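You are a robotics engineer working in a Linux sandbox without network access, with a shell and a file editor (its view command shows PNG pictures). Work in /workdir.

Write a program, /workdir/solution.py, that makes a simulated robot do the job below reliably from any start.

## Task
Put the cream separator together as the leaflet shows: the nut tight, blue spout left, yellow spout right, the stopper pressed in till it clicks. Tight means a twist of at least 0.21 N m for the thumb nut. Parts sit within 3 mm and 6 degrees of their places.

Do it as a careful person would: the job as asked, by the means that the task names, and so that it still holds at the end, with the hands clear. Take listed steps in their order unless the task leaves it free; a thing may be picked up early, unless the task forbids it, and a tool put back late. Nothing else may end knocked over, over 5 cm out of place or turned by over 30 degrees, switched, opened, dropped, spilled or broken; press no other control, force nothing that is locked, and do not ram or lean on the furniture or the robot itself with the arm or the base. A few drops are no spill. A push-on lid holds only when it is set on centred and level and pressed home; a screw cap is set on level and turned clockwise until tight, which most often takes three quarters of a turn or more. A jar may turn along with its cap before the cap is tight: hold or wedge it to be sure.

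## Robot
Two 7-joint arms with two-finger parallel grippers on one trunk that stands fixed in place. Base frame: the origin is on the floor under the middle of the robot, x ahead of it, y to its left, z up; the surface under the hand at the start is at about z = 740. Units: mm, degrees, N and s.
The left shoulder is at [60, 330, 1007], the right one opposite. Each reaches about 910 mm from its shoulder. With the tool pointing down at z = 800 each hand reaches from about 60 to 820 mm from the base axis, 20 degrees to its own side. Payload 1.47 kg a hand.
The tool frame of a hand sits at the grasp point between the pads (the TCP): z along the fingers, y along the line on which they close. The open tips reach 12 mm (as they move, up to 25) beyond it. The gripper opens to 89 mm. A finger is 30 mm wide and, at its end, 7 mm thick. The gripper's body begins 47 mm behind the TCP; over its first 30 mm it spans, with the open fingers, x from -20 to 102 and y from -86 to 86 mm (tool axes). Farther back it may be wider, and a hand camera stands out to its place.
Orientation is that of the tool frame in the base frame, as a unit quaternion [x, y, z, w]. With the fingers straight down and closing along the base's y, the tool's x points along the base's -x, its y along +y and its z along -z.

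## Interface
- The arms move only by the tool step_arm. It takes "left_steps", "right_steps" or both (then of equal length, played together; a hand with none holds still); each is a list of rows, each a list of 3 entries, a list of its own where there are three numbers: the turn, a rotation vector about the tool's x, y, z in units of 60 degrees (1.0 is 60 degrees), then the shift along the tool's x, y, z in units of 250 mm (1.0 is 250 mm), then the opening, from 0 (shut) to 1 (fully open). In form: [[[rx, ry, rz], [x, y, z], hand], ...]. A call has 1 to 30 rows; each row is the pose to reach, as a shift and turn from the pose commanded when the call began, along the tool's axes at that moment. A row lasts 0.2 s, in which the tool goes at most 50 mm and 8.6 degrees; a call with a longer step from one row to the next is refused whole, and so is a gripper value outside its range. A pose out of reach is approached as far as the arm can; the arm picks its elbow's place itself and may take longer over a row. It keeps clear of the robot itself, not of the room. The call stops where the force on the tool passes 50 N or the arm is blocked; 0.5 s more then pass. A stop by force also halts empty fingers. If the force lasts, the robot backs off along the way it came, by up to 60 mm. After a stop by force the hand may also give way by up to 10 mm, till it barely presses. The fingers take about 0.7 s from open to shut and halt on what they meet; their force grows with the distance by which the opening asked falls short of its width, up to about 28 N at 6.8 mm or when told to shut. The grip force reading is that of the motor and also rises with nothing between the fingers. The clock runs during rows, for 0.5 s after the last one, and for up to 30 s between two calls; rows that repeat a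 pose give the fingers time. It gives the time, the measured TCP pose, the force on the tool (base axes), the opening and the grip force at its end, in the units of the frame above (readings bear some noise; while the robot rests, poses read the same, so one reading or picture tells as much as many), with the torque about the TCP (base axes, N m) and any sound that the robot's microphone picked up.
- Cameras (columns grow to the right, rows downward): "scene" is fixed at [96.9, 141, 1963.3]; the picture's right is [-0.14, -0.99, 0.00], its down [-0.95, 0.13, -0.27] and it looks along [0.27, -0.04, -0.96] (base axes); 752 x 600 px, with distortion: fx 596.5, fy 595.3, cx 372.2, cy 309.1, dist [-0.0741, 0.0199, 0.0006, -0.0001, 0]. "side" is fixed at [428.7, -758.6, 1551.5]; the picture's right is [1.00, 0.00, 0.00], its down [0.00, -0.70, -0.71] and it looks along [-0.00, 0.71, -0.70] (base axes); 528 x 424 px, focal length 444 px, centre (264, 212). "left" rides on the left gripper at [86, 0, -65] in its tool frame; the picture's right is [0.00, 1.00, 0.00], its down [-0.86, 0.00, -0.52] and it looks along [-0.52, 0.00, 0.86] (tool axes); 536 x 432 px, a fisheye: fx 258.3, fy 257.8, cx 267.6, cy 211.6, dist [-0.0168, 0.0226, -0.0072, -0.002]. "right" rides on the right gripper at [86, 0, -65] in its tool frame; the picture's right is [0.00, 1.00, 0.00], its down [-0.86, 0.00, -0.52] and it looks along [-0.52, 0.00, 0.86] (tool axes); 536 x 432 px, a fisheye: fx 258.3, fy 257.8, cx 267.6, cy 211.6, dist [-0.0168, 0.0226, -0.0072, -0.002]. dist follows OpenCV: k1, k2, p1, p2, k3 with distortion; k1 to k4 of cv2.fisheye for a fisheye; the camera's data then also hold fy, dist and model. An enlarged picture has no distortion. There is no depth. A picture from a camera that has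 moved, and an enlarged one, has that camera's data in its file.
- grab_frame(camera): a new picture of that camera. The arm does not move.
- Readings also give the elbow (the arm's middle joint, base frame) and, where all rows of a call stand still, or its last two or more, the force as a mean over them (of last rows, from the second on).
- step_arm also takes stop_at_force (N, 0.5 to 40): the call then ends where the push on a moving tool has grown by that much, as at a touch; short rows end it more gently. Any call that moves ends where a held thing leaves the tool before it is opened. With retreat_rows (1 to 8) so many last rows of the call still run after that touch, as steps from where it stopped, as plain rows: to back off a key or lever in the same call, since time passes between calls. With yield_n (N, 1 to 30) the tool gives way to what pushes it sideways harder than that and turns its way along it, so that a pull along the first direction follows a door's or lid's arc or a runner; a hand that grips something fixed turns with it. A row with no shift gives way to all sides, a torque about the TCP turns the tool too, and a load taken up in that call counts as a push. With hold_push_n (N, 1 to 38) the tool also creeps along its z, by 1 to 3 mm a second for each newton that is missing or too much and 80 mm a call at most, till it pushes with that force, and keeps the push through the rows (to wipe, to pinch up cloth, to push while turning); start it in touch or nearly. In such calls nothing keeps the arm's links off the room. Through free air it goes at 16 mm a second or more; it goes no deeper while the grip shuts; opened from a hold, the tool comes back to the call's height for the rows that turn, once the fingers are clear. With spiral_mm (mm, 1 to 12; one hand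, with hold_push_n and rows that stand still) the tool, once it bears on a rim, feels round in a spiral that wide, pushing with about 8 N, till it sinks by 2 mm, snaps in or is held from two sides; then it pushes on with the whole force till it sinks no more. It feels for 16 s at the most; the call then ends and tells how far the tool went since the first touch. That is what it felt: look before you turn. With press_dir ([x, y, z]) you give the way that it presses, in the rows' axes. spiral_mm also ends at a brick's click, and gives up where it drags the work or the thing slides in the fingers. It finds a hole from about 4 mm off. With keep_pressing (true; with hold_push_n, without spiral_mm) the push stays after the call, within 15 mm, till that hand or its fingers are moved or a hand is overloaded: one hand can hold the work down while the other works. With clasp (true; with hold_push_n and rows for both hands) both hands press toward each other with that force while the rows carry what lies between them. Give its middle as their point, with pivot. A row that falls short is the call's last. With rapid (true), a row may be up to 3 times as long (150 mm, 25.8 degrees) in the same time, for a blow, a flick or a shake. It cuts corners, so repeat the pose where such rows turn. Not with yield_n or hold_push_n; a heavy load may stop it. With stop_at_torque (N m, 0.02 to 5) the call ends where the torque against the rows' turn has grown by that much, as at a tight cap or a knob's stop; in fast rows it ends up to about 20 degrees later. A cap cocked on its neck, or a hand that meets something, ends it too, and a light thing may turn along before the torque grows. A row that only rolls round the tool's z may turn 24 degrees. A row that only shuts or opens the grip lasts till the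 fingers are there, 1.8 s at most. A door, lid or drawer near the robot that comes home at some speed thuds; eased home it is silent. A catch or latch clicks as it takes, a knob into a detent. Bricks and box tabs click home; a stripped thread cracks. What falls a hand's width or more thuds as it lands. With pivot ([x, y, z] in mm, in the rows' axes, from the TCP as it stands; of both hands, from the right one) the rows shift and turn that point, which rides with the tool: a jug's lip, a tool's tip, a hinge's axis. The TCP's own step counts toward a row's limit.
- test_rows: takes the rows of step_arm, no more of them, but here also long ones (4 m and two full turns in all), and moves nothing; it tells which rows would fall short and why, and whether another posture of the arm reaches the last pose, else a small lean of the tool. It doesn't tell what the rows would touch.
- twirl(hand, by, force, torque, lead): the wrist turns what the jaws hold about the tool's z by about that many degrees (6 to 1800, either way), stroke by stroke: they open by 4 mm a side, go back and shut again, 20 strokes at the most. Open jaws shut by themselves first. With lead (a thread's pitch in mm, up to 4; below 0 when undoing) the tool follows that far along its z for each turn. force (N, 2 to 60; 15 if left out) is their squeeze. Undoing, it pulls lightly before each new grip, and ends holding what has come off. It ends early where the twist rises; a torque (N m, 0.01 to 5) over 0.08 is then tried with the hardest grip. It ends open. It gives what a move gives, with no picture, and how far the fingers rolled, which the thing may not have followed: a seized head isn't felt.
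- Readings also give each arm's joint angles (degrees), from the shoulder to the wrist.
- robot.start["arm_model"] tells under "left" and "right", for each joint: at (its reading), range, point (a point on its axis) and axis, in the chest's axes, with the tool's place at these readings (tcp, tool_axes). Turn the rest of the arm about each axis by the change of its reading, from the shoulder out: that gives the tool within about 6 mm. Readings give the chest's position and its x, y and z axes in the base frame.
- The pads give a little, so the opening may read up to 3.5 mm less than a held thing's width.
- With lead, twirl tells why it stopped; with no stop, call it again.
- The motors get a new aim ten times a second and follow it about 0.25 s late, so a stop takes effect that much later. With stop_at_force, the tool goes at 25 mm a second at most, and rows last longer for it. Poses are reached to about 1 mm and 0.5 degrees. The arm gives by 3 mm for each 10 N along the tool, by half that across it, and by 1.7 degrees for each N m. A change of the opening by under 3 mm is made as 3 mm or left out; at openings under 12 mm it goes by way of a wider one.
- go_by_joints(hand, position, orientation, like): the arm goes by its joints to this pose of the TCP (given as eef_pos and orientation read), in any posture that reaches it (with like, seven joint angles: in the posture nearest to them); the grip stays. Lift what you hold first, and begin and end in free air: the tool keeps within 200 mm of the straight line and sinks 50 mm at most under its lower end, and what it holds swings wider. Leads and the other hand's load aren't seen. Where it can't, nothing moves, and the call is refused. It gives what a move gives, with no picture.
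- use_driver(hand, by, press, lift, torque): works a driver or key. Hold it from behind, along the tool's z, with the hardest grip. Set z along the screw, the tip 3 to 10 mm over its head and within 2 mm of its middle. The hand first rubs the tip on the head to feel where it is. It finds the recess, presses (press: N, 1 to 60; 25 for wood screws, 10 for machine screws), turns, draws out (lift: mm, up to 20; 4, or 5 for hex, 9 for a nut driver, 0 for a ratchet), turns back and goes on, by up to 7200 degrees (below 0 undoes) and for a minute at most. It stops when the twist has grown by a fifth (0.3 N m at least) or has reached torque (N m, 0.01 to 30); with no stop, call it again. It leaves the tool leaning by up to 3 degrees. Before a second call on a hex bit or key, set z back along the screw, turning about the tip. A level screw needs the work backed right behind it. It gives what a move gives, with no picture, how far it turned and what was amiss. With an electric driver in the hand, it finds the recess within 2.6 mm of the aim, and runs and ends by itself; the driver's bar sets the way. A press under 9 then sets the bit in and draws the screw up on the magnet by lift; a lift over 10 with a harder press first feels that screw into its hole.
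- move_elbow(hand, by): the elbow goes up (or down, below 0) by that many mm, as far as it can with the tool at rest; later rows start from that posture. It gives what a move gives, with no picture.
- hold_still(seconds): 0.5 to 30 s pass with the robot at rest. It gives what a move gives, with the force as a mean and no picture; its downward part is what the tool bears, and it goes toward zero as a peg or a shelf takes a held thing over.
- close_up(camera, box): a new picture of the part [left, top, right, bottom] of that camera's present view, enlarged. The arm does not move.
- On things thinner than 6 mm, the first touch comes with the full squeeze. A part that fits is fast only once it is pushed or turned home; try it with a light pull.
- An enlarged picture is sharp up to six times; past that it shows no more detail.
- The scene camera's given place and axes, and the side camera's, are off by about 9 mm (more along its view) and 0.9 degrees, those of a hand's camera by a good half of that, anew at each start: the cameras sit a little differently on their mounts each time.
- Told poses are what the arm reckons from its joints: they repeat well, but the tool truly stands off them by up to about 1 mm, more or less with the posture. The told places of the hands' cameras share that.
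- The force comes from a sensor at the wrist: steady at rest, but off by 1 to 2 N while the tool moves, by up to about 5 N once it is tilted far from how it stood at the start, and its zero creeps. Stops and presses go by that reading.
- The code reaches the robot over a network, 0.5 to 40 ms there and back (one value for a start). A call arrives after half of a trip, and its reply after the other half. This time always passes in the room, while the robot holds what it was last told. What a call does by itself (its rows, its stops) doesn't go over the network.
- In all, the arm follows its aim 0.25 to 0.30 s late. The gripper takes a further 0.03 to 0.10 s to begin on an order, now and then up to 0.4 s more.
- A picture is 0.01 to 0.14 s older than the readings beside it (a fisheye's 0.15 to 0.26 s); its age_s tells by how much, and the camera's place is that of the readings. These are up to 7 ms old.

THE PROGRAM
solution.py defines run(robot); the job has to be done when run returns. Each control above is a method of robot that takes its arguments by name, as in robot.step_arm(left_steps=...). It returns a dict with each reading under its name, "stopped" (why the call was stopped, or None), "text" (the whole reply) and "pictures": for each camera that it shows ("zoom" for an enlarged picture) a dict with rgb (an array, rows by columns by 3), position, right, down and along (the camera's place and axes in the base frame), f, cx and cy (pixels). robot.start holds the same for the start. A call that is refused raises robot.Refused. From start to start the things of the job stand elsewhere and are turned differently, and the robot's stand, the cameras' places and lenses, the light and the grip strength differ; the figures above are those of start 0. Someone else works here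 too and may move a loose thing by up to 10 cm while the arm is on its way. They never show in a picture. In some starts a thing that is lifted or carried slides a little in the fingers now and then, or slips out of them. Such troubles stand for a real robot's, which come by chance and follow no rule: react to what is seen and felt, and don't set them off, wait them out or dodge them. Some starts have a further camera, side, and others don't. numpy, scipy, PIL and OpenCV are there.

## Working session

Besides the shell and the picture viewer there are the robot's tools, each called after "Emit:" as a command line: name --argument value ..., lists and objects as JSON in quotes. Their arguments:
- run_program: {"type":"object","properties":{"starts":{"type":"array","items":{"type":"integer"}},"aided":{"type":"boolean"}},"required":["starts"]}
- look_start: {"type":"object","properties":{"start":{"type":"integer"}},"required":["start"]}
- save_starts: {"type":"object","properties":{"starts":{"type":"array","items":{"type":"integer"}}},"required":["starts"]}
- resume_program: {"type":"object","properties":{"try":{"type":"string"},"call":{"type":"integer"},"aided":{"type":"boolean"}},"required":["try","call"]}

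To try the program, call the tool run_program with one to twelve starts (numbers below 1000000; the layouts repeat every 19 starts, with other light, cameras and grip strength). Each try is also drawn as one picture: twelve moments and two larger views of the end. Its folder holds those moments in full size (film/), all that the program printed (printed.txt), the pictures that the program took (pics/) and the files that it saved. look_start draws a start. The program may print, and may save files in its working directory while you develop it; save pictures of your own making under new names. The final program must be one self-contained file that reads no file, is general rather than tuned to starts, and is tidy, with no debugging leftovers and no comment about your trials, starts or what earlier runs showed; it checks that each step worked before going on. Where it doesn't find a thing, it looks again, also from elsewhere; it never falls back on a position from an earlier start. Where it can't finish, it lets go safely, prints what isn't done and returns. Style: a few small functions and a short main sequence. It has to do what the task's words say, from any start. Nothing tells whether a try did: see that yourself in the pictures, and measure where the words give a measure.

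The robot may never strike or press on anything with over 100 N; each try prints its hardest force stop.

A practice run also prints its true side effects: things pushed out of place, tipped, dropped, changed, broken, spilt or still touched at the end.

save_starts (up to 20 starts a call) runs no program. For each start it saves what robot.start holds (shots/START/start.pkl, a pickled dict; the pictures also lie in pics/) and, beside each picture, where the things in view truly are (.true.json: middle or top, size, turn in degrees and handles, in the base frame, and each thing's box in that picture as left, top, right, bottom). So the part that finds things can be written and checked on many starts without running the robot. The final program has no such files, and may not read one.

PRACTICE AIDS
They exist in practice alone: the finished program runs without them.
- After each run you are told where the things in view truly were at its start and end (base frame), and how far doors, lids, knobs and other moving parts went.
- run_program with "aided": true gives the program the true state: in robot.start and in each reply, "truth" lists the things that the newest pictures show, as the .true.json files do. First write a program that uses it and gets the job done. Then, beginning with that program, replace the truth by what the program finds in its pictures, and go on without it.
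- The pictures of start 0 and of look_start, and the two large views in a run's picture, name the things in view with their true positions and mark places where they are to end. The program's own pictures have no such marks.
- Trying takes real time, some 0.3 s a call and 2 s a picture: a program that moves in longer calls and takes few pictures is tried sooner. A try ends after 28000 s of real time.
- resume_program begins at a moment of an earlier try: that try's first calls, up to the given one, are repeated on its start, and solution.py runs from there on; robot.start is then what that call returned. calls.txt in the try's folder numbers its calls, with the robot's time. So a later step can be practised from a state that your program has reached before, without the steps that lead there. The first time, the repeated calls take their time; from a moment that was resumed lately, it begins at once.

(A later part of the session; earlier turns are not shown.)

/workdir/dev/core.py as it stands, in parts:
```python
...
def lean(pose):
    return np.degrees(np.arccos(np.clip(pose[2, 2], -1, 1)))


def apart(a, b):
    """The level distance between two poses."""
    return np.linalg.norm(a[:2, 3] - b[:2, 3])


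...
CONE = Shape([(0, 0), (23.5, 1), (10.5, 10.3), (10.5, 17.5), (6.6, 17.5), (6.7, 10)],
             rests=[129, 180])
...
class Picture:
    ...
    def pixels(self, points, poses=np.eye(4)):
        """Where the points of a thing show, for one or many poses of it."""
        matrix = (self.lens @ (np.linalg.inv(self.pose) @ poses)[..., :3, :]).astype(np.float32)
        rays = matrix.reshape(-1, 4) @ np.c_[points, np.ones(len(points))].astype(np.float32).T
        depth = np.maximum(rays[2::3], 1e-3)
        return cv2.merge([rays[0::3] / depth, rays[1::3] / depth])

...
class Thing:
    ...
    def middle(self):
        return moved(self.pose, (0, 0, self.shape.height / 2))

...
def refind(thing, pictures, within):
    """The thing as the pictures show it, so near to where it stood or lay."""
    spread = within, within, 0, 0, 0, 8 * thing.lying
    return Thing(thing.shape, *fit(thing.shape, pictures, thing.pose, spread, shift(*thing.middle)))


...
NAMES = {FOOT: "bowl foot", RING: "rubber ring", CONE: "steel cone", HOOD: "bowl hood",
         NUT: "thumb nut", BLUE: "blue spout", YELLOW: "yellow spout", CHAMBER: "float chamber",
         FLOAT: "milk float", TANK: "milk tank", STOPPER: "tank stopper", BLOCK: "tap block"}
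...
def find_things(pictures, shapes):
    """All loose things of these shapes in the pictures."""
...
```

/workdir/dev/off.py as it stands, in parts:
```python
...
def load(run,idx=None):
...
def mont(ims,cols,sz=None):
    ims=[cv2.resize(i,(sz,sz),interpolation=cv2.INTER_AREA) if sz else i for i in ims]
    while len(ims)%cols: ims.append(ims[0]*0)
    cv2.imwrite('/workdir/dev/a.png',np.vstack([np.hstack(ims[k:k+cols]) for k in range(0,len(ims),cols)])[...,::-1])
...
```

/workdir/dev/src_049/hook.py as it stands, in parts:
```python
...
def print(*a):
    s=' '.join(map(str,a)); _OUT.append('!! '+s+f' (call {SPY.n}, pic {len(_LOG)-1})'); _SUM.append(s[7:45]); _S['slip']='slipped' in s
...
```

Emit:
run_program --starts '[3,7,12,16]' --aided true

```text
start 3: the program ran to its end; ended at 274 s after 207 calls; force stops 0; side effects: none; picture: runs/052_start3/film.png
truly, at the start (base frame, mm): bowl foot middle [330.0, 13.0, 755.0], turned 147.0 degrees; rubber ring middle [673.0, 299.0, 744.0], turned 38.0 degrees; steel cone middle [330.0, 127.0, 749.0], turned 48.0 degrees; steel cone middle [507.0, 384.0, 749.0], turned 8.0 degrees; steel cone middle [406.0, 232.0, 749.0], turned -29.0 degrees; brass cone middle [739.0, -29.0, 749.0], turned 173.0 degrees; bowl hood middle [413.0, 144.0, 768.0], turned 11.0 degrees; blue spout middle [348.0, -257.0, 765.0], turned -97.0 degrees; yellow spout middle [513.0, -235.0, 764.0], turned -109.0 degrees; float chamber middle [423.0, -493.0, 761.0], turned 130.0 degrees; milk float middle [411.0, 392.0, 751.0], turned 115.0 degrees; milk tank middle [718.0, -415.0, 777.0], turned -51.0 degrees; thumb nut middle [511.0, 178.0, 747.0], turned -174.0 degrees; tank stopper middle [603.0, 113.0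, 750.0], turned 135.0 degrees; tap block middle [620.0, 210.0, 751.0], turned -90.0 degrees
truly, at the end (base frame, mm): bowl foot middle [330.0, 13.0, 755.0], turned 147.0 degrees; rubber ring middle [673.0, 299.0, 744.0], turned 38.0 degrees; steel cone middle [330.0, 127.0, 749.0], turned 48.0 degrees; steel cone middle [507.0, 384.0, 749.0], turned 8.0 degrees; steel cone middle [406.0, 232.0, 749.0], turned -29.0 degrees; brass cone middle [637.0, 155.0, 754.0], turned -60.0 degrees; bowl hood middle [413.0, 144.0, 768.0], turned 11.0 degrees; blue spout middle [348.0, -257.0, 765.0], turned -97.0 degrees; yellow spout middle [513.0, -235.0, 764.0], turned -109.0 degrees; float chamber middle [423.0, -493.0, 761.0], turned 130.0 degrees; milk float middle [411.0, 392.0, 751.0], turned 115.0 degrees; milk tank middle [718.0, -415.0, 777.0], turned -51.0 degrees; thumb nut middle [511.0, 178.0, 747.0], turned -174.0 degrees; tank stopper middle [661.0, 83.0, 750.0], turned 148.0 degrees; tap block middle [621.0, 212.0, 751.0], turned -91.0 degrees; separator leaflet middle [873.0, 251.0, 873.0], turned -89.0 degrees
stopped in row 1 (left hand): the arm  | no hand can get there | no hand can get there | base [480 -50] elbow 456 1074 real 437

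start 7: the program ran to its end; ended at 528 s after 281 calls; force stops 0; side effects: none; picture: runs/052_start7/film.png
truly, at the start (base frame, mm): bowl foot middle [444.0, 229.0, 755.0], turned -153.0 degrees; rubber ring middle [330.0, -83.0, 744.0], turned -37.0 degrees; steel cone middle [749.0, -58.0, 749.0], turned 179.0 degrees; steel cone middle [353.0, 120.0, 749.0], turned -68.0 degrees; steel cone middle [348.0, 375.0, 749.0], turned -94.0 degrees; brass cone middle [335.0, 11.0, 749.0], turned 54.0 degrees; bowl hood middle [339.0, 271.0, 768.0], turned 94.0 degrees; blue spout middle [356.0, -263.0, 765.0], turned -83.0 degrees; yellow spout middle [664.0, -206.0, 764.0], turned -18.0 degrees; float chamber middle [409.0, -528.0, 761.0], turned -140.0 degrees; milk float middle [503.0, 409.0, 751.0], turned -179.0 degrees; milk tank middle [623.0, -503.0, 777.0], turned -44.0 degrees; thumb nut middle [587.0, 107.0, 747.0], turned -73.0 degrees; tank stopper middle [673.0, 130.0, 750.0], turned -180.0 degrees; tap block middle [620.0, 210.0, 751.0], turned -90.0 degrees
truly, at the end (base frame, mm): bowl foot middle [444.0, 229.0, 755.0], turned -153.0 degrees; rubber ring middle [330.0, -83.0, 744.0], turned -37.0 degrees; steel cone middle [749.0, -58.0, 749.0], turned 179.0 degrees; steel cone middle [353.0, 120.0, 749.0], turned -68.0 degrees; steel cone middle [342.0, 379.0, 749.0], turned -91.0 degrees; brass cone middle [376.0, 353.0, 749.0], turned -159.0 degrees; bowl hood middle [339.0, 271.0, 768.0], turned 94.0 degrees; blue spout middle [356.0, -263.0, 765.0], turned -83.0 degrees; yellow spout middle [664.0, -206.0, 764.0], turned -18.0 degrees; float chamber middle [409.0, -528.0, 761.0], turned -140.0 degrees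; milk float middle [503.0, 409.0, 751.0], turned -179.0 degrees; milk tank middle [623.0, -503.0, 777.0], turned -44.0 degrees; thumb nut middle [587.0, 107.0, 747.0], turned -73.0 degrees; tank stopper middle [673.0, 130.0, 750.0], turned -180.0 degrees; tap block middle [620.0, 210.0, 751.0], turned -90.0 degrees
the fingers shut to 0.0 mm and not to  | it does not stand up | base [480 -50] elbow 559 1131 real 651

start 12: the program ran to its end; ended at 732 s after 333 calls; force stops 0; side effects: none; picture: runs/052_start12/film.png
truly, at the start (base frame, mm): bowl foot middle [287.0, 63.0, 755.0], turned -28.0 degrees; rubber ring middle [365.0, 403.0, 744.0], turned 91.0 degrees; steel cone middle [376.0, 271.0, 749.0], turned -148.0 degrees; steel cone middle [311.0, -34.0, 749.0], turned 160.0 degrees; steel cone middle [538.0, 305.0, 749.0], turned 168.0 degrees; brass cone middle [530.0, 85.0, 749.0], turned 103.0 degrees; bowl hood middle [269.0, 428.0, 768.0], turned -42.0 degrees; blue spout middle [303.0, -250.0, 765.0], turned -85.0 degrees; yellow spout middle [483.0, -294.0, 764.0], turned 173.0 degrees; float chamber middle [337.0, -453.0, 761.0], turned -159.0 degrees; milk float middle [299.0, 193.0, 751.0], turned 8.0 degrees; milk tank middle [691.0, -375.0, 777.0], turned 137.0 degrees; thumb nut middle [458.0, 121.0, 747.0], turned 37.0 degrees; tank stopper middle [653.0, 205.0, 750.0], turned -122.0 degrees
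truly, at the end (base frame, mm): 
the fingers shut to 0.0 mm and not to  | it is nowhere to be seen | base [430 -51] elbow 627 980 real 1731

start 16: the program ran to its end; ended at 249 s after 160 calls; force stops 0; side effects: none; picture: runs/052_start16/film.png
truly, at the start (base frame, mm): bowl foot middle [278.0, 387.0, 755.0], turned 127.0 degrees; rubber ring middle [296.0, 222.0, 744.0], turned -92.0 degrees; steel cone middle [628.0, 159.0, 749.0], turned -104.0 degrees; steel cone middle [588.0, 430.0, 749.0], turned 56.0 degrees; steel cone middle [383.0, 339.0, 749.0], turned 15.0 degrees; brass cone middle [477.0, 297.0, 749.0], turned 52.0 degrees; bowl hood middle [412.0, 186.0, 768.0], turned -25.0 degrees; blue spout middle [344.0, -179.0, 765.0], turned -177.0 degrees; yellow spout middle [592.0, -143.0, 764.0], turned 75.0 degrees; float chamber middle [316.0, -376.0, 761.0], turned -55.0 degrees; milk float middle [339.0, 505.0, 751.0], turned 126.0 degrees; milk tank middle [510.0, -399.0, 777.0], turned 137.0 degrees; thumb nut middle [539.0, 156.0, 747.0], turned -172.0 degrees; tank stopper middle [642.0, 295.0, 750.0], turned -43.0 degrees; tap block middle [570.0, 310.0, 751.0], turned -90.0 degrees
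truly, at the end (base frame, mm): bowl foot middle [280.0, 384.0, 755.0], turned 127.0 degrees; rubber ring middle [296.0, 222.0, 744.0], turned -92.0 degrees; steel cone middle [628.0, 159.0, 749.0], turned -104.0 degrees; steel cone middle [591.0, 426.0, 749.0], turned 56.0 degrees; steel cone middle [383.0, 339.0, 749.0], turned 15.0 degrees; brass cone middle [567.0, 468.0, 749.0], turned 121.0 degrees; bowl hood middle [412.0, 186.0, 768.0], turned -25.0 degrees; blue spout middle [344.0, -179.0, 765.0], turned -177.0 degrees; yellow spout middle [592.0, -143.0, 764.0], turned 75.0 degrees; float chamber middle [316.0, -376.0, 761.0], turned -55.0 degrees; milk float middle [339.0, 505.0, 751.0], turned 126.0 degrees; milk tank middle [510.0, -399.0, 777.0], turned 137.0 degrees; thumb nut middle [539.0, 156.0, 747.0], turned -172.0 degrees; tank stopper middle [642.0, 295.0, 750.0], turned -43.0 degrees; tap block middle [570.0, 310.0, 751.0], turned -90.0 degrees; separator leaflet middle [818.0, 279.0, 873.0], turned -93.0 degrees
stopped in row 1 (left hand): the arm  | stopped in row 20 (left hand): the arm | no hand can get there | base [430 51] elbow 627 1022 real 389
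```

```bash
cd /workdir && for s in 3 7 12 16; do echo "#### $s"; grep -v 'elbow\|fingers \[\|survey\|bring\|test:' runs/052_start$s/dbg.txt | cut -c1-190; done
```

```text
#### 3
== tip brass cone call 88 t 100 cpu 111
 confirm p19 ev24 d[-0.1 -0.0 0.0 0.0 0.0 0.0] err[-0.4 -0.3 -0.2] lean0/0
 STATE ([739.0, -29.0, 749.0], 0)
 hover p20 ev22 d[-0.1 0.6 0.0 0.0 0.0 0.0] err[-0.5 0.3 -0.2] lean0/0
  call 114: None stopped in row 1 (left hand): the arm was blocked (forearm on something outside); the commanded pose is now th
!!        stopped in row 1 (left hand): the arm was blocked (forearm on something outside); the commanded pose is now the measured one (call 114, pic 20)
  call 115: None stopped in row 1 (left hand): the arm was blocked (forearm on something outside); the commanded pose is now th
== tip brass cone call 115 t 179 cpu 123
  call 117: thud None
!!        no hand can get there (call 165, pic 26)
  call 167: None stopped in row 1 (left hand): the arm was blocked (forearm on something outside); the commanded pose is now th
== tip brass cone call 167 t 242 cpu 152
!!        no hand can get there (call 203, pic 28)
  call 207: None stopped in row 1 (left hand): the arm was blocked (forearm on something outside); the commanded pose is now th
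#### 7
== tip brass cone call 86 t 101 cpu 110
 confirm p19 ev29 d[0.0 -0.0 0.0 0.0 0.0 0.0] err[0.3 0.5 -0.2] lean0/0
 STATE ([335.0, 11.0, 749.0], 0)
 hover p20 ev31 d[-0.3 -0.0 0.0 0.0 0.0 0.0] err[0.0 0.5 -0.2] lean0/0
!!        the fingers shut to 0.0 mm and not to 21 mm (call 107, pic 20)
== tip brass cone call 109 t 166 cpu 120
 confirm p23 ev33 d[-0.1 0.0 0.0 0.0 0.0 0.0] err[0.3 -0.5 -0.2] lean0/0
 STATE ([368.0, 63.0, 749.0], 0)
 hover p24 ev33 d[-0.1 0.0 0.0 0.0 0.0 0.0] err[0.2 -0.5 -0.2] lean0/0
 confirm p27 ev18 d[-0.3 0.5 0.0 -9.2 179.8 0.0] err[-0.0 -0.3 -0.2] lean180/180
 STATE ([499.0, 133.0, 749.0], 180)
== right brass cone call 149 t 233 cpu 142
 confirm p30 ev17 d[0.1 -0.0 -0.0 -2.0 180.0 0.0] err[0.2 -0.3 -0.2] lean180/180
 turn left [486.6 125.1 766.0] 84 120 [454.7 349.9 823.1] -2 120
 hover p31 ev19 d[-0.0 0.3 0.0 -0.0 0.0 -4.1] err[0.2 0.1 -0.2] lean180/180
 confirm p34 ev22 d[2.1 0.5 0.0 -26.6 178.0 0.0]
 turn left [382.4 332.8 773.5] -74 180 [560.0 349.9 764.5] -2 180
 hover p35 ev14 d[0.2 -0.1 0.0 -0.0 0.0 4.5]
 confirm p38 ev20 d[0.1 0.6 -0.0 5.8 179.9 -0.0] err[0.4 0.1 -0.2] lean180/180
 turn left [552.2 338.8 766.0] 81 120 [454.7 349.9 823.1] -2 120
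 hover p39 ev13 d[-0.3 1.0 0.0 0.0 -0.0 5.5] err[0.1 1.1 -0.2] lean180/180
 confirm p44 ev25 d[-0.3 2.8 0.0 -1.0 180.0 0.0]
 turn left [378.6 349.2 773.5] -33 180 [560.0 349.9 764.5] -2 180
 hover p45 ev14 d[0.2 -0.4 -0.0 -0.0 0.0 3.1]
 confirm p48 ev20 d[-0.3 0.4 0.0 -7.7 179.8 0.0] err[-0.2 -0.7 -0.2] lean180/180
 turn left [552.5 337.0 766.0] 90 120 [454.7 349.9 823.1] -2 120
 hover p49 ev12 d[0.8 0.8 0.0 -0.0 -0.0 -4.6] err[0.6 0.2 -0.2] lean180/180
!!        it does not stand up (call 280, pic 49)
#### 12
== tip brass cone call 88 t 101 cpu 94
 confirm p19 ev28 d[0.1 0.2 0.0 0.0 0.0 0.0] err[0.6 -0.4 -0.2] lean0/0
 STATE ([530.0, 85.0, 749.0], 0)
 hover p20 ev24 d[-0.7 -0.1 0.0 0.0 0.0 0.0] err[-0.1 -0.5 -0.2] lean0/0
 confirm p33 ev13 d[-0.3 0.6 -0.0 0.0 0.0 1.4] err[0.5 -0.6 -0.3] lean129/129
 STATE ([385.0, 128.0, 754.0], 129)
 hover p34 ev18 d[0.7 -0.4 0.0 0.0 0.0 8.0] err[0.3 -0.9 -0.3] lean129/129
 confirm p37 ev14 d[-0.1 0.0 -0.0 -13.2 179.5 0.0] err[0.4 -0.4 -0.2] lean180/180
 STATE ([563.0, 140.0, 749.0], 180)
== right brass cone call 197 t 372 cpu 484
 confirm p40 ev15 d[-0.3 0.1 -0.0 10.0 179.7 -0.0] err[0.4 -0.4 -0.2] lean180/180
 turn left [563.4 139.6 773.5] -76 180 [500.0 349.1 764.5] -32 180
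 hover p41 ev16 d[-0.2 -0.3 0.0 0.0 0.0 -3.3] err[0.1 -0.7 -0.2] lean180/180
!!        the fingers shut to 0.0 mm and not to 47.0 mm (call 216, pic 41)
== tip brass cone call 218 t 417 cpu 508
 confirm p54 ev21 d[-0.9 -0.3 1.2 0.0 0.5 9.9]
 STATE 
== right brass cone call 275 t 568 cpu 920
 confirm p67 ev4 d[-0.5 -11.2 2.7 -15.3 -11.9 -10.3]
!!        it is nowhere to be seen (call 332, pic 67)
#### 16
== tip brass cone call 85 t 105 cpu 107
 confirm p19 ev29 d[-0.2 0.1 0.0 0.0 0.0 0.0] err[-0.6 1.7 -0.2] lean0/0
 STATE ([477.0, 297.0, 749.0], 0)
 hover p20 ev31 d[0.7 0.0 0.0 0.0 0.0 0.0] err[0.1 1.7 -0.2] lean0/0
  call 111: None stopped in row 1 (left hand): the arm was blocked (forearm on something outside); the commanded pose is now th
!!        stopped in row 1 (left hand): the arm was blocked (forearm on something outside); the commanded pose is now the measured one (call 111, pic 20)
  call 113: None stopped in row 1 (left hand): the arm was blocked (forearm on something outside); the commanded pose is now th
== tip brass cone call 113 t 180 cpu 118
  call 115: thud None
 confirm p23 ev24 d[-0.2 0.0 0.0 0.0 0.0 0.0] err[-0.4 2.0 -0.2] lean0/0
 STATE ([533.0, 473.0, 749.0], 0)
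 hover p24 ev30 d[0.4 0.1 0.0 0.0 0.0 0.0] err[0.0 2.1 -0.2] lean0/0
  call 135: None stopped in row 20 (left hand): the arm was blocked (forearm on something outside); the commanded pose is now t
!!        stopped in row 20 (left hand): the arm was blocked (forearm on something outside); the commanded pose is now the measured one (call 135, pic 24)
  call 136: None stopped in row 1 (left hand): the arm was blocked (forearm on something outside); the commanded pose is now th
== tip brass cone call 136 t 223 cpu 130
  call 138: thud None
 confirm p27 ev29 d[-0.1 0.1 0.8 0.3 0.1 0.0] err[-0.4 2.7 0.6] lean0/0
 STATE ([567.0, 468.0, 749.0], 0)
!!        no hand can get there (call 159, pic 27)
  call 160: None stopped in row 13 (left hand): the arm was blocked (forearm on something outside); the commanded pose is now t
```

```bash
cd /workdir && diff dev/src_049/70_plan.py src/70_plan.py; diff dev/src_049/80_job.py src/80_job.py; sed -n 208,220p runs/052_start12/calls.txt; cat dev/mont.py | head -40; grep -n 'test:' runs/052_start12/dbg.txt | cut -c1-200 | head -20
```

```text
27c27,28
< TURNS = [(-30, 60), (60, -30), (-12, 60), (42, -30), (0, 54), (30, -24)]  # tilts for righting
---
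> TURNS = [(-30, 60), (60, -30), (-12, 60), (42, -30), (60, -60)]  # the hand's tilts before and after
> SHIFTS = [(0, 0), (22, 22), (45, 45)]
79c80
<             take += cramped[0] + abs(tilt) / 4 + 2 * (arm is not bench.nearest(thing.pose, seat))
---
>             take += cramped[0] + 0.4 * abs(tilt) + 2 * (arm is not bench.nearest(thing.pose, seat))
131,133c132,135
<     """The pose for taking a point just over the table between the finger tips."""
<     sine, cosine = abs(np.sin(np.radians(tilt))), np.cos(np.radians(tilt))
<     return (raised(shift(*point), TABLE + 1.5 + 15 * sine + 6 * cosine) @ downward(yaw, tilt)
---
>     """The pose with the finger tips at a point, or as near as the table lets them come."""
>     sine, cosine = np.sin(np.radians(tilt)), np.cos(np.radians(tilt))
>     for_tips, for_camera = 1.5 + 15 * abs(sine) + 6 * cosine, 16 - 104 * sine - 63 * cosine
>     return (raised(shift(*point), TABLE + max(for_tips, for_camera)) @ downward(yaw, tilt)
138c140
<     """A cost for letting a part go at a tilt: it should drop upright, or else stay as it is."""
---
>     """A cost for letting a part go at a tilt: it should drop upright, or else stay on its side."""
140,141c142,143
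<     upright = np.interp(tilt / topples, (-0.45, 0, 0.3, 0.9, 1), (15, 0, 6, 10, 70))
<     return min(upright, *[10 + rest / 10 + 1.3 * abs(tilt - rest) for rest in shape.rests])
---
>     upright = np.interp(tilt / topples, (-0.45, 0, 0.3, 0.9, 1), (35, 20, 26, 30, 100))
>     return min(upright, 40 + 1.3 * abs(tilt - 90)) if min(shape.rests) < 100 else upright
145c147
<     """An arm, and its poses before and after turning a tipped part back toward upright."""
---
>     """An arm, and its poses for taking a tipped part and for leaving it on open table."""
149c151
<     crowded, around = crowding(obstacles, width), range(0, 360, 30)
---
>     crowded, around = crowding(obstacles, width), np.arange(0, 360, 30)
152c154,155
<         return crowded(hand) + awkwardness(arm, obstacles, hand, raised(hand, bench.clear))
---
>         return (crowded(hand) + awkwardness(arm, obstacles, hand, raised(hand, bench.clear))
>                 + max(0, hand[2, 3] - TABLE - 45) / 4)
156c159
<                 + cost(pinch(*place, before or -30, width)) / 3)  # for a further turn
---
>                 + cost(pinch(*place, -30, width)) / 4)  # leaves room for a further turn
160,165c163,168
<         put = pinch(*min(product(spots, around), key=spot_cost), after, width)
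<         further = (unfinished(shape, lean(thing.pose) - abs(after - before))
<                    + max(before, 0) / 4 + 20 * (before == after))
<         for yaw in around if lean(thing.pose) > 165 else [heading(thing.pose[:3, 2])]:
<             take = pinch(waist, yaw + 180 * (before > after), before, width)
<             options.append((cost(take) + cost(put) + further, arm, take, put))
---
>         put, angle = pinch(*min(product(spots, around), key=spot_cost), after, width), after - before
>         further = max(before, 0) / 4 + bool(angle) * unfinished(shape, lean(thing.pose) - abs(angle))
>         for askew in [180 * (angle < 0)] if angle and lean(thing.pose) < 165 else around:
>             take = pinch(waist, heading(thing.pose[:3, 2]) + askew, before, width)
>             unsure = 15 * abs(take[:3, 1] @ thing.pose[:3, 2])
>             options.append((cost(take) + cost(put) + further + unsure, arm, take, put))
20c20
< def pick(bench, thing, arm, hand, width):
---
> def pick(bench, thing, arm, hand, width, less=4.0):
27c27
<     if seen.evidence < SURE - 2:
---
>     if seen.evidence < FAINT:
32c32
<     arm.seize(thing, width)
---
>     arm.seize(thing, width, less)
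50c50
<     if seen.evidence < SURE - 3:
---
>     if seen.evidence < FAINT:
135c135
<         if thing.evidence > SURE - 2 and tube_seen and all(misses < limits):
---
>         if thing.evidence > FAINT and tube_seen and all(misses < limits):
159,161c159,164
< def turn_back(bench, thing, turns):
<     """Sets a small part that has tipped over down on open table, nearer to upright."""
<     arm, take, put = choose_turn(bench, thing, turns)
---
> def turn_back(bench, thing):
>     """Sets a small part that has tipped over down on open table, nearer to upright if it can."""
>     try:
>         arm, take, put = choose_turn(bench, thing, TURNS)
>     except Trouble:
>         arm, take, put = choose_turn(bench, thing, SHIFTS)
163c166,167
<     pick(bench, thing, arm, np.linalg.inv(thing.pose) @ take, 2 * thing.shape.radius)
---
>     width = 2 * thing.shape.radius
>     pick(bench, thing, arm, np.linalg.inv(thing.pose) @ take, width, less=width - 12)
184c188
<     for count in range(4):
---
>     for _ in range(5):
191c195
<             turn_back(bench, thing, TURNS if count else TURNS + [(0, 0)])
---
>             turn_back(bench, thing)
208 389.1 s hold_still
209 389.1 s close_up
210 402.8 s test_rows
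211 406.0 s step_arm
212 407.7 s step_arm
213 408.7 s hold_still
214 408.7 s close_up
215 412.0 s step_arm
216 413.3 s step_arm
217 414.3 s step_arm
218 416.6 s step_arm
219 416.6 s test_rows
220 419.8 s step_arm
import sys
from PIL import Image, ImageDraw
out=sys.argv[1]; cols=int(sys.argv[2]); sc=float(sys.argv[3]); fs=sys.argv[4:]
ims=[Image.open(f).convert('RGB') for f in fs]
ims=[i.resize((int(i.width*sc),int(i.height*sc)),Image.LANCZOS) for i in ims]
w=max(i.width for i in ims);h=max(i.height for i in ims)
W=Image.new('RGB',(w*cols,h*((len(ims)+cols-1)//cols)))
for k,i in enumerate(ims):
    W.paste(i,((k%cols)*w,(k//cols)*h)); ImageDraw.Draw(W).text(((k%cols)*w+3,(k//cols)*h+3),fs[k].split('/')[-1],fill=(0,255,0))
W.save(out)
```

View /workdir/runs/052_start12/film.png

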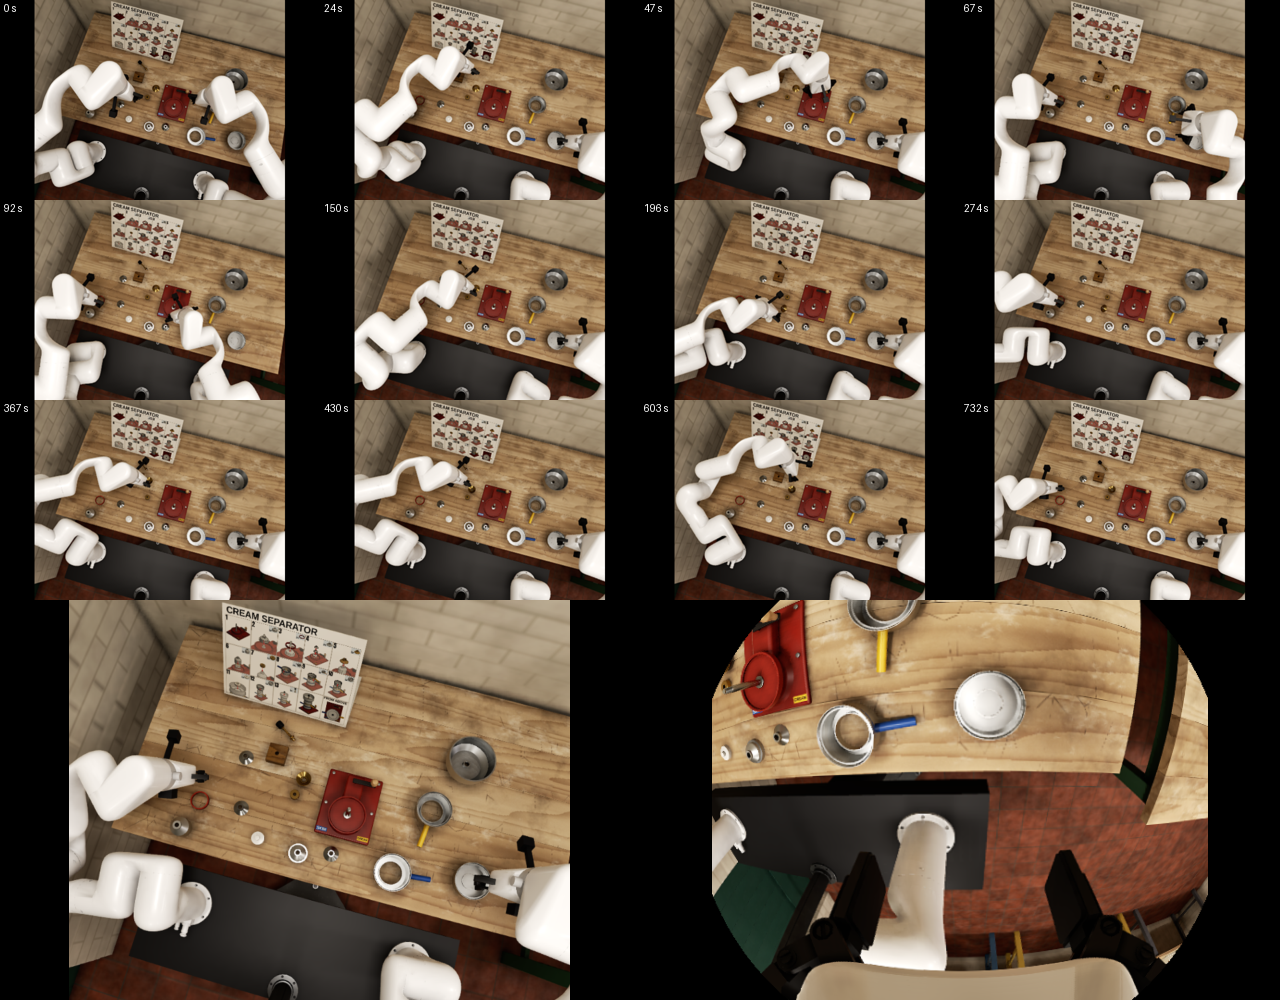

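```bash
cd /workdir/dev && cat off.py; cat ../src/30_vision.py
```

```text
import sys,glob,pickle,time,types
src=''.join(open(f).read() for f in sorted(glob.glob(__import__('os').environ.get('SRC','/workdir/src')+'/[0-9]*.py')))
open('/workdir/dev/core.py','w').write(src)
from core import *
np.set_printoptions(precision=2,suppress=True,linewidth=190)
class FArm:
    def __init__(s,side):
        s.side=side; s.mount=shift(86,0,-65); s.mount[:3,:3]=np.array([[0,1,0],[-.8554,0,-.518],[-.518,0,.8554]]).T; s.mount_error=np.eye(4)
def load(run,idx=None):
    L=pickle.load(open(glob.glob(f'/workdir/runs/{run}/log.pkl')[0],'rb')); A={s:FArm(s) for s in('left','right')}; P=[]
    for i,l in enumerate(L):
        if l['side'] not in A or (idx is not None and i not in idx): P.append(None); continue
        a=A[l['side']]; d=dict(l['pic']); a.mount=l.get('mount',a.mount); a.heard_snap=False; a.load=None; l.get('rd',{}).update(stopped=None)
        if 'rd' in l:
            d['rgb']=np.ascontiguousarray(cv2.imdecode(d['rgb'],1)[...,::-1]); Arm.read(a,l['rd'])
        else: a.pose=shift(*l['p']); a.pose[:3,:3]=l['R']; a.width=l['w']
        p=Picture(d,a); p.truth=l['truth']; p.tag=l['tag']; p.hand=a.pose; p.w=a.width; p.fits=l.get('fits',[]); P.append(p)
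    for l in L:
        for k,v in l.get('cal',{}).items(): setattr(A[l['side']],k,v)
    return A,P
def draw(p,items,k=1):
    im=cv2.resize(p.rgb,None,fx=k,fy=k,interpolation=cv2.INTER_CUBIC)
    for sh,T in items:
        e=sh.edges(moved(np.linalg.inv(T),p.pose[:3,3])) if isinstance(sh,Shape) else sh
        for u,v in (p.pixels(e[:,:3],T)[0]+.5)*k:
            if 0<=u<im.shape[1]-1 and 0<=v<im.shape[0]-1: im[int(v-.5):int(v+1.5),int(u-.5):int(u+1.5)]=(0,255,0)
    return im
def mont(ims,cols,sz=None):
    ims=[cv2.resize(i,(sz,sz),interpolation=cv2.INTER_AREA) if sz else i for i in ims]
    while len(ims)%cols: ims.append(ims[0]*0)
    cv2.imwrite('/workdir/dev/a.png',np.vstack([np.hstack(ims[k:k+cols]) for k in range(0,len(ims),cols)])[...,::-1])
SH={'bowl foot':FOOT,'rubber ring':RING,'steel cone':CONE,'brass cone':CONE,'bowl hood':HOOD,'thumb nut':NUT,'blue spout':BLUE,'yellow spout':YELLOW,'float chamber':CHAMBER,'milk float':FLOAT,'milk tank':TANK,'tank stopper':STOPPER,'tap block':BLOCK}
def tpose(t):
    return shift(*t['centre'][:2],t['foot_top_z'][0])@turn(z=t['yaw'])@shift(-32.2 if 'spout' in t['name'] else 0)
def refine(sh,obs,w=1.5):
    "per corner: best (r,h) and strength"
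    out=[]
    for r,h in sh.section:
        if r==0: continue
        D=np.array(list(product(np.arange(-w,w+.01,.1),repeat=2))); S=np.zeros(len(D)); n=0
        for p,T in obs:
            e=sh.edges(moved(np.linalg.inv(T),p.pose[:3,3])); e=e[(abs(np.hypot(e[:,0],e[:,1])-r)<1e-3)&(abs(e[:,2]-h)<1e-3)]
            if len(e)<4: continue
            M=np.tile(np.eye(4),(len(D),1,1)); M[:,0,0]=M[:,1,1]=1+D[:,0]/r; M[:,2,3]=D[:,1]
            S+=p.agreement(e,T@M,2).sum(1); n+=len(e)
        if n: k=S.argmax(); out.append(f'({r:g},{h:g}){S[len(D)//2]/n:.1f}>({r+D[k,0]:.1f},{h+D[k,1]:.1f}){S[k]/n:.1f}')
    return ' '.join(out)
def peaks(sh,obs,R,H,n=14):
    from scipy.ndimage import maximum_filter
    Rg,Hg=np.meshgrid(np.arange(*R,.2),np.arange(*H,.2)); M=np.tile(np.eye(4),(Rg.size,1,1)); M[:,0,0]=M[:,1,1]=Rg.ravel()/30; M[:,2,3]=Hg.ravel()
    e=circle(30,0,90); S=0
    for p,T in obs: S=S+np.concatenate([np.maximum(p.agreement(e,T@M[k:k+20000],2)-.6,0).mean(1) for k in range(0,len(M),20000)])/len(obs)
    S=S.reshape(Rg.shape); pk=sorted(map(tuple,np.argwhere(S==maximum_filter(S,9))),key=lambda k:-S[k])[:n]
    return ' '.join(f'({Rg[k]:.1f},{Hg[k]:.1f}):{S[k]:.2f}' for k in pk)
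# ------------------------------------------------------------------ vision

def camera_pose(data):
    pose = shift(*data["position"])
    pose[:3, :3] = np.transpose([data["right"], data["down"], data["along"]])
    return pose


def blur(image, sigma):
    return cv2.GaussianBlur(image, (0, 0), sigma)


def edge_field(rgb):
    """For each pixel, how much of an edge it is, times the cosine and sine of twice its angle."""
    image = blur(np.sqrt(rgb.astype(np.float32) + 20), 0.8)
    slope = cv2.Scharr(image, -1, 0, 1) - 1j * cv2.Scharr(image, -1, 1, 0)
    doubled = (slope ** 2).sum(axis=2) / 1024
    strength = np.sqrt(np.abs(doubled)) + 1e-6
    doubled /= strength * (blur(strength, 3) + 0.06)
    field = np.dstack([doubled.real, doubled.imag]).astype(np.float32)
    return field - blur(field, 7)


def sample(image, pixels):
    return cv2.remap(image, pixels.astype(np.float32), None, cv2.INTER_LINEAR)


def blueness(rgb):
    red, green, blue = cv2.split(blur(rgb.astype(np.float32), 0.8) + 8)
    return np.log(blue / np.minimum(red, green))


def ramp(values, low, high):
    return np.clip((values - low) / (high - low), 0, 1).astype(np.float32)


class Picture:
    """An enlarged picture from a hand camera."""

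    def __init__(self, data, arm):
        self.rgb, self.arm = data["rgb"], arm
        self.lens = np.array([[data["f"], 0, data["cx"] - 0.5], [0, data["f"], data["cy"] - 0.5],
                              [0, 0, 1]])
        self.camera = arm.pose @ arm.mount
        self.window = np.linalg.inv(self.camera) @ camera_pose(data)
        self.blueness = blueness(self.rgb)
        field = edge_field(self.rgb)
        self.fields = blur(field, 2.5), blur(field, 1.2), field

    @property
    def pose(self):
        return self.camera @ self.arm.mount_error @ self.window

    def pixels(self, points, poses=np.eye(4)):
        """Where the points of a thing show, for one or many poses of it."""
        matrix = (self.lens @ (np.linalg.inv(self.pose) @ poses)[..., :3, :]).astype(np.float32)
        rays = matrix.reshape(-1, 4) @ np.c_[points, np.ones(len(points))].astype(np.float32).T
        depth = np.maximum(rays[2::3], 1e-3)
        return cv2.merge([rays[0::3] / depth, rays[1::3] / depth])

    def points(self, pixels, height=TABLE):
        """Where pixels lie on a level plane."""
        pose = self.pose
        rays = np.c_[pixels, np.ones(len(pixels))] @ (pose[:3, :3] @ np.linalg.inv(self.lens)).T
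        return pose[:3, 3] + rays * (height - pose[2, 3]) / rays[:, 2:]

    def shows(self, points):
        pixels = self.pixels(points)[0]
        return ((pixels > 2) & (pixels < np.array(self.rgb.shape[1::-1]) - 3)).all(axis=1)

    def plan(self, corner, size, step, height=TABLE):
        """A level plane as seen from straight above; columns run along x and rows along y."""
        plane = np.array([[step, 0, corner[0]], [0, step, corner[1]], [0, 0, height], [0, 0, 1]])
        matrix = self.lens @ np.linalg.inv(self.pose)[:3] @ plane
        return cv2.warpPerspective(self.rgb, matrix, (size, size), borderMode=cv2.BORDER_REPLICATE,
                                   flags=cv2.INTER_LINEAR | cv2.WARP_INVERSE_MAP)

    def extent(self, size):
        """The corner, size and step of a plan that covers this picture."""
        middle = self.points([self.lens[:2, 2]])[0]
        half = 1.2 * np.linalg.norm(middle - self.pose[:3, 3]) * self.lens[0, 2] / self.lens[0, 0]
        return middle[:2] - half, size, 2 * half / size

    def tint(self):
        """How much bluer (above 0) or yellower than the table each pixel is."""
        return self.blueness - self.arm.wood

    def paint(self, colour):
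        """How clearly, from 0 to 1, each pixel has this colour."""
        red, green, _ = cv2.split(self.rgb.astype(np.float32))
        if colour == "black":
            return ramp(np.maximum(red, green), 80, 45)
        if colour == "red":
            return ramp(red / (green + 8), 1.5, 2.0)
        if colour == "brass":
            return ramp(self.tint(), -0.1, -0.45)
        return ramp(self.tint(), 0.12, 0.22) * ramp(green, 70, 100)

    def keep_changes(self, earlier):
        """Wipes out the edges of whatever looks the same in an earlier picture from this place."""
        v, u = np.indices(self.rgb.shape[:2])
        pixels = earlier.pixels(self.points(np.c_[u.ravel(), v.ravel()])).reshape(*u.shape, 2)
        change = np.log((blur(self.rgb, 1.5) + 20.0)
                        / (sample(blur(earlier.rgb, 1.5), pixels) + 20.0))
        new = ramp(np.abs(change - np.median(change, axis=(0, 1))).max(axis=2), 0.08, 0.2)
        new = cv2.dilate(cv2.erode(new, np.ones((5, 5))), np.ones((17, 17)))
        self.fields = [field * new[..., None] for field in self.fields]

    def agreement(self, edges, poses, level):
        """How well each edge point, at each pose, lies along an edge of this picture."""
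        pixels = self.pixels(edges[:, :3], poses)
        x, y = cv2.split(self.pixels(edges[:, :3] + edges[:, 3:], poses) - pixels)
        cosine, sine = cv2.split(sample(self.fields[level], pixels))
        return (cosine * (x * x - y * y) + 2 * sine * x * y) / (x * x + y * y + 1e-6)


def grain(picture):
    """Marks on the table top: their places, pixels and descriptions."""
    corner, size, step = picture.extent(700)
    plan = cv2.cvtColor(picture.plan(corner, size, step), cv2.COLOR_RGB2GRAY)
    sift = cv2.SIFT_create(2500, contrastThreshold=0.008, enable_precise_upscale=True)
    marks, descriptions = sift.detectAndCompute(plan, None)
    places = np.array([(*corner + step * np.array(mark.pt), TABLE) for mark in marks])
    inside = picture.shows(places)
    return places[inside], picture.pixels(places[inside])[0], descriptions[inside]


def calibrate(arm, pictures):
    """Finds how the camera sits on its mount, from its own fingers and these views of the table."""
    fingers, outline, pairs = arm.snap(arm.pose[:3, 3], 75), finger_outline(arm.width), []
    for (one, a), (other, b) in combinations([(p, grain(p)) for p in pictures], 2):
        same = [(m.queryIdx, m.trainIdx) for m, rival in cv2.BFMatcher().knnMatch(a[2], b[2], k=2)
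                if m.distance < 0.75 * rival.distance
                and np.linalg.norm(a[0][m.queryIdx] - b[0][m.trainIdx]) < 35]
        if len(same) > 12:
            first, second = np.transpose(same)
            pairs.append((one, a[1][first], other, b[1][second]))

    def misfit(error):
        arm.mount_error = motion(error)
        return np.concatenate([(p.points(a) - q.points(b))[:, :2].ravel() for p, a, q, b in pairs]
                              + [error / (20, 20, 20, 2, 2, 2)])

    error = np.zeros(6)
    for tolerance in (5.0, 1.5, 0.5):
        error = least_squares(misfit, error, loss="cauchy", f_scale=tolerance).x
    for within in (5, 2):
        seen, _ = search(lambda poses, level: fingers.agreement(outline, poses, level).mean(axis=1),
                         arm.pose, (within, within, within, 0, 0, 0))
        dbg('fingers', between(arm.pose, seen)[:3], round(_, 2), arm.width)  # DEV
        error[:3] += (arm.pose - seen)[:3, 3] @ fingers.camera[:3, :3]
        error[3:] = least_squares(lambda angles: misfit(np.r_[error[:3], angles]), error[3:],
                                  loss="cauchy").x
    arm.mount_error = motion(error)
    arm.wood = np.median(np.hstack([sample(p.blueness, a[None]) for p, a, _, _ in pairs]))


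def search(score, pose, spread, pivot=None, tries=1500, settle=np.asarray):
    """The pose with the best score within `spread` (shifts and turns, in the pivot's frame)."""
    pivot = shift(*pose[:3, 3]) if pivot is None else pivot
    random = np.random.default_rng(0)
    guesses = random.uniform(-1, 1, (tries, 6)) * random.uniform(0.3, 1, (tries, 1)) ** 0.3
    guesses[0] = 0
    stride = 1.5 * tries ** (-1 / np.count_nonzero(spread))
    for level, keep in zip((0, 0, 1, 1, 1, 2, 2, 2, 2, 2), (40, 30, 20, 20, 15, 12, 10, 8, 8, 1)):
        poses = settle(pivot @ motion(guesses * spread) @ np.linalg.inv(pivot) @ pose)
        scores = np.hstack([score(poses[k:k + 300], level) for k in range(0, len(poses), 300)])
        best = guesses[np.argsort(-scores)[:keep]]
        a, b, c = best[random.integers(keep, size=(3, tries // 5))]
        bred = a + (random.uniform(0, 0.8, (len(a), 1)) * (b - c)
                    * (random.random((len(a), 1)) < 0.5))
        bred += random.normal(0, stride, a.shape) * random.random((len(a), 1))
        guesses, stride = np.clip(np.vstack([best, bred]), -1, 1), 0.7 * stride
    return poses[scores.argmax()], scores.max()


def fit(shape, pictures, pose, spread, pivot=None, tries=1500):
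    """The pose at which a shape's edges lie best on those of the pictures, and how well."""
    views = []
    for picture in pictures:
        edges = shape.edges(moved(np.linalg.inv(pose), picture.pose[:3, 3]))
        inside = picture.shows(moved(pose, edges[:, :3]))
        if inside.mean() > 0.6:
            views.append((picture, edges[inside], [picture.paint(c) for c, _, _ in shape.colours]))
    if not views:
        return pose, 0.0

    def score(poses, level):
        total = 0
        for picture, edges, paints in views:
            total += picture.agreement(edges, poses, level).mean(axis=1)
            facing = poses @ turn(z=heading(moved(np.linalg.inv(pose), picture.pose[:3, 3])))
            for paint, (_, points, wanted) in zip(paints, shape.colours):
                share = sample(paint, picture.pixels(points[:, :3], facing)).mean(axis=1)
                total += 0.5 * (share - 0.3 if wanted else -share)
        return total / len(views)

    return search(score, pose, spread, pivot, tries, shape.on_table)


def refit(shape, pictures, pose, usual, utmost, pivot=None):
    """Like fit, but goes beyond the usual spread only where that is clearly better."""
    near = fit(shape, pictures, pose, usual, pivot, 2000)
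    far = fit(shape, pictures, pose, utmost, pivot, 8000)
    far = fit(shape, pictures, far[0], np.multiply(utmost, 0.3), pivot, 3000)
    return far if far[1] > 1.12 * near[1] else near
```

```bash
cd /workdir/dev && cat > t.py <<'EOF'
from off import *
A,P=load('052_start12',list(range(0,18))+list(range(41,66)))
for i in range(41,66): print(i,P[i].tag,P[i].arm.side,P[i].pose[:3,3].round(), end=' | ')
name,pose,_=P[54].fits[0]; print('\n',pose[:3,3],lean(pose))
def crop(p,pose):
    u,v=p.pixels(np.array([[0,0,9.]]),pose)[0][0]; im=cv2.copyMakeBorder(p.rgb,90,90,90,90,0); u,v=int(np.clip(u,0,p.rgb.shape[1])),int(np.clip(v,0,p.rgb.shape[0])); return im[v:v+180,u:u+180]
mont([crop(P[i],pose) for i in (42,43,44,53,54,55,56,57)],4,300)
for i in list(range(42,47))+[53,54]+list(range(55,60)):
    t=refind(Thing(CONE,pose,0),[P[i]],3); print(i,round(t.evidence,1),end='; ')
print()
for i in (42,43,55,56,57):
    print(i,[(t.name,t.middle.round().tolist(),round(t.evidence)) for t in find_things([P[i]],list(NAMES)) if apart(t.pose,pose)<70])
EOF
python t.py
```

```text
41 hover steel cone left [556.  42. 913.] | 42 view left [ 573.  138. 1058.] | 43 view left [ 628.   52. 1057.] | 44 view left [ 509.  228. 1057.] | 45 view left [ 349.  109. 1166.] | 46 view left [ 597.  120. 1166.] | 47 view left [ 596.  362. 1166.] | 48 view left [ 346.  368. 1165.] | 49 view right [ 345. -196. 1160.] | 50 view right [ 593. -198. 1161.] | 51 view right [ 594. -441. 1160.] | 52 view right [ 350. -447. 1162.] | 53 portrait left [ 595.   69. 1057.] | 54 confirm steel cone left [ 453.  144. 1057.] | 55 view left [ 523.  106. 1057.] | 56 view left [ 578.   18. 1057.] | 57 view left [ 459.  193. 1058.] | 58 view left [ 350.  109. 1166.] | 59 view left [ 597.  119. 1165.] | 60 view left [ 596.  363.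 1166.] | 61 view left [ 347.  368. 1166.] | 62 view right [ 344. -196. 1161.] | 63 view right [ 594. -198. 1160.] | 64 view right [ 593. -441. 1160.] | 65 view right [ 351. -447. 1161.] | 
 [513.32 106.57 758.75] 179.4675023895221
42 18.5; 43 19.4; 44 20.8; 45 17.9; 46 18.8; 53 24.9; 54 17.3; 55 20.2; 56 18.6; 57 21.7; 58 17.1; 59 18.6; 
42 [('thumb nut', [459.0, 121.0, 748.0], 20), ('bowl foot', [517.0, 109.0, 755.0], 17)]
43 [('thumb nut', [459.0, 121.0, 748.0], 23)]
55 [('thumb nut', [458.0, 121.0, 748.0], 25), ('bowl foot', [513.0, 106.0, 755.0], 23)]
56 [('thumb nut', [458.0, 121.0, 748.0], 23)]
57 [('thumb nut', [459.0, 121.0, 748.0], 28)]
```

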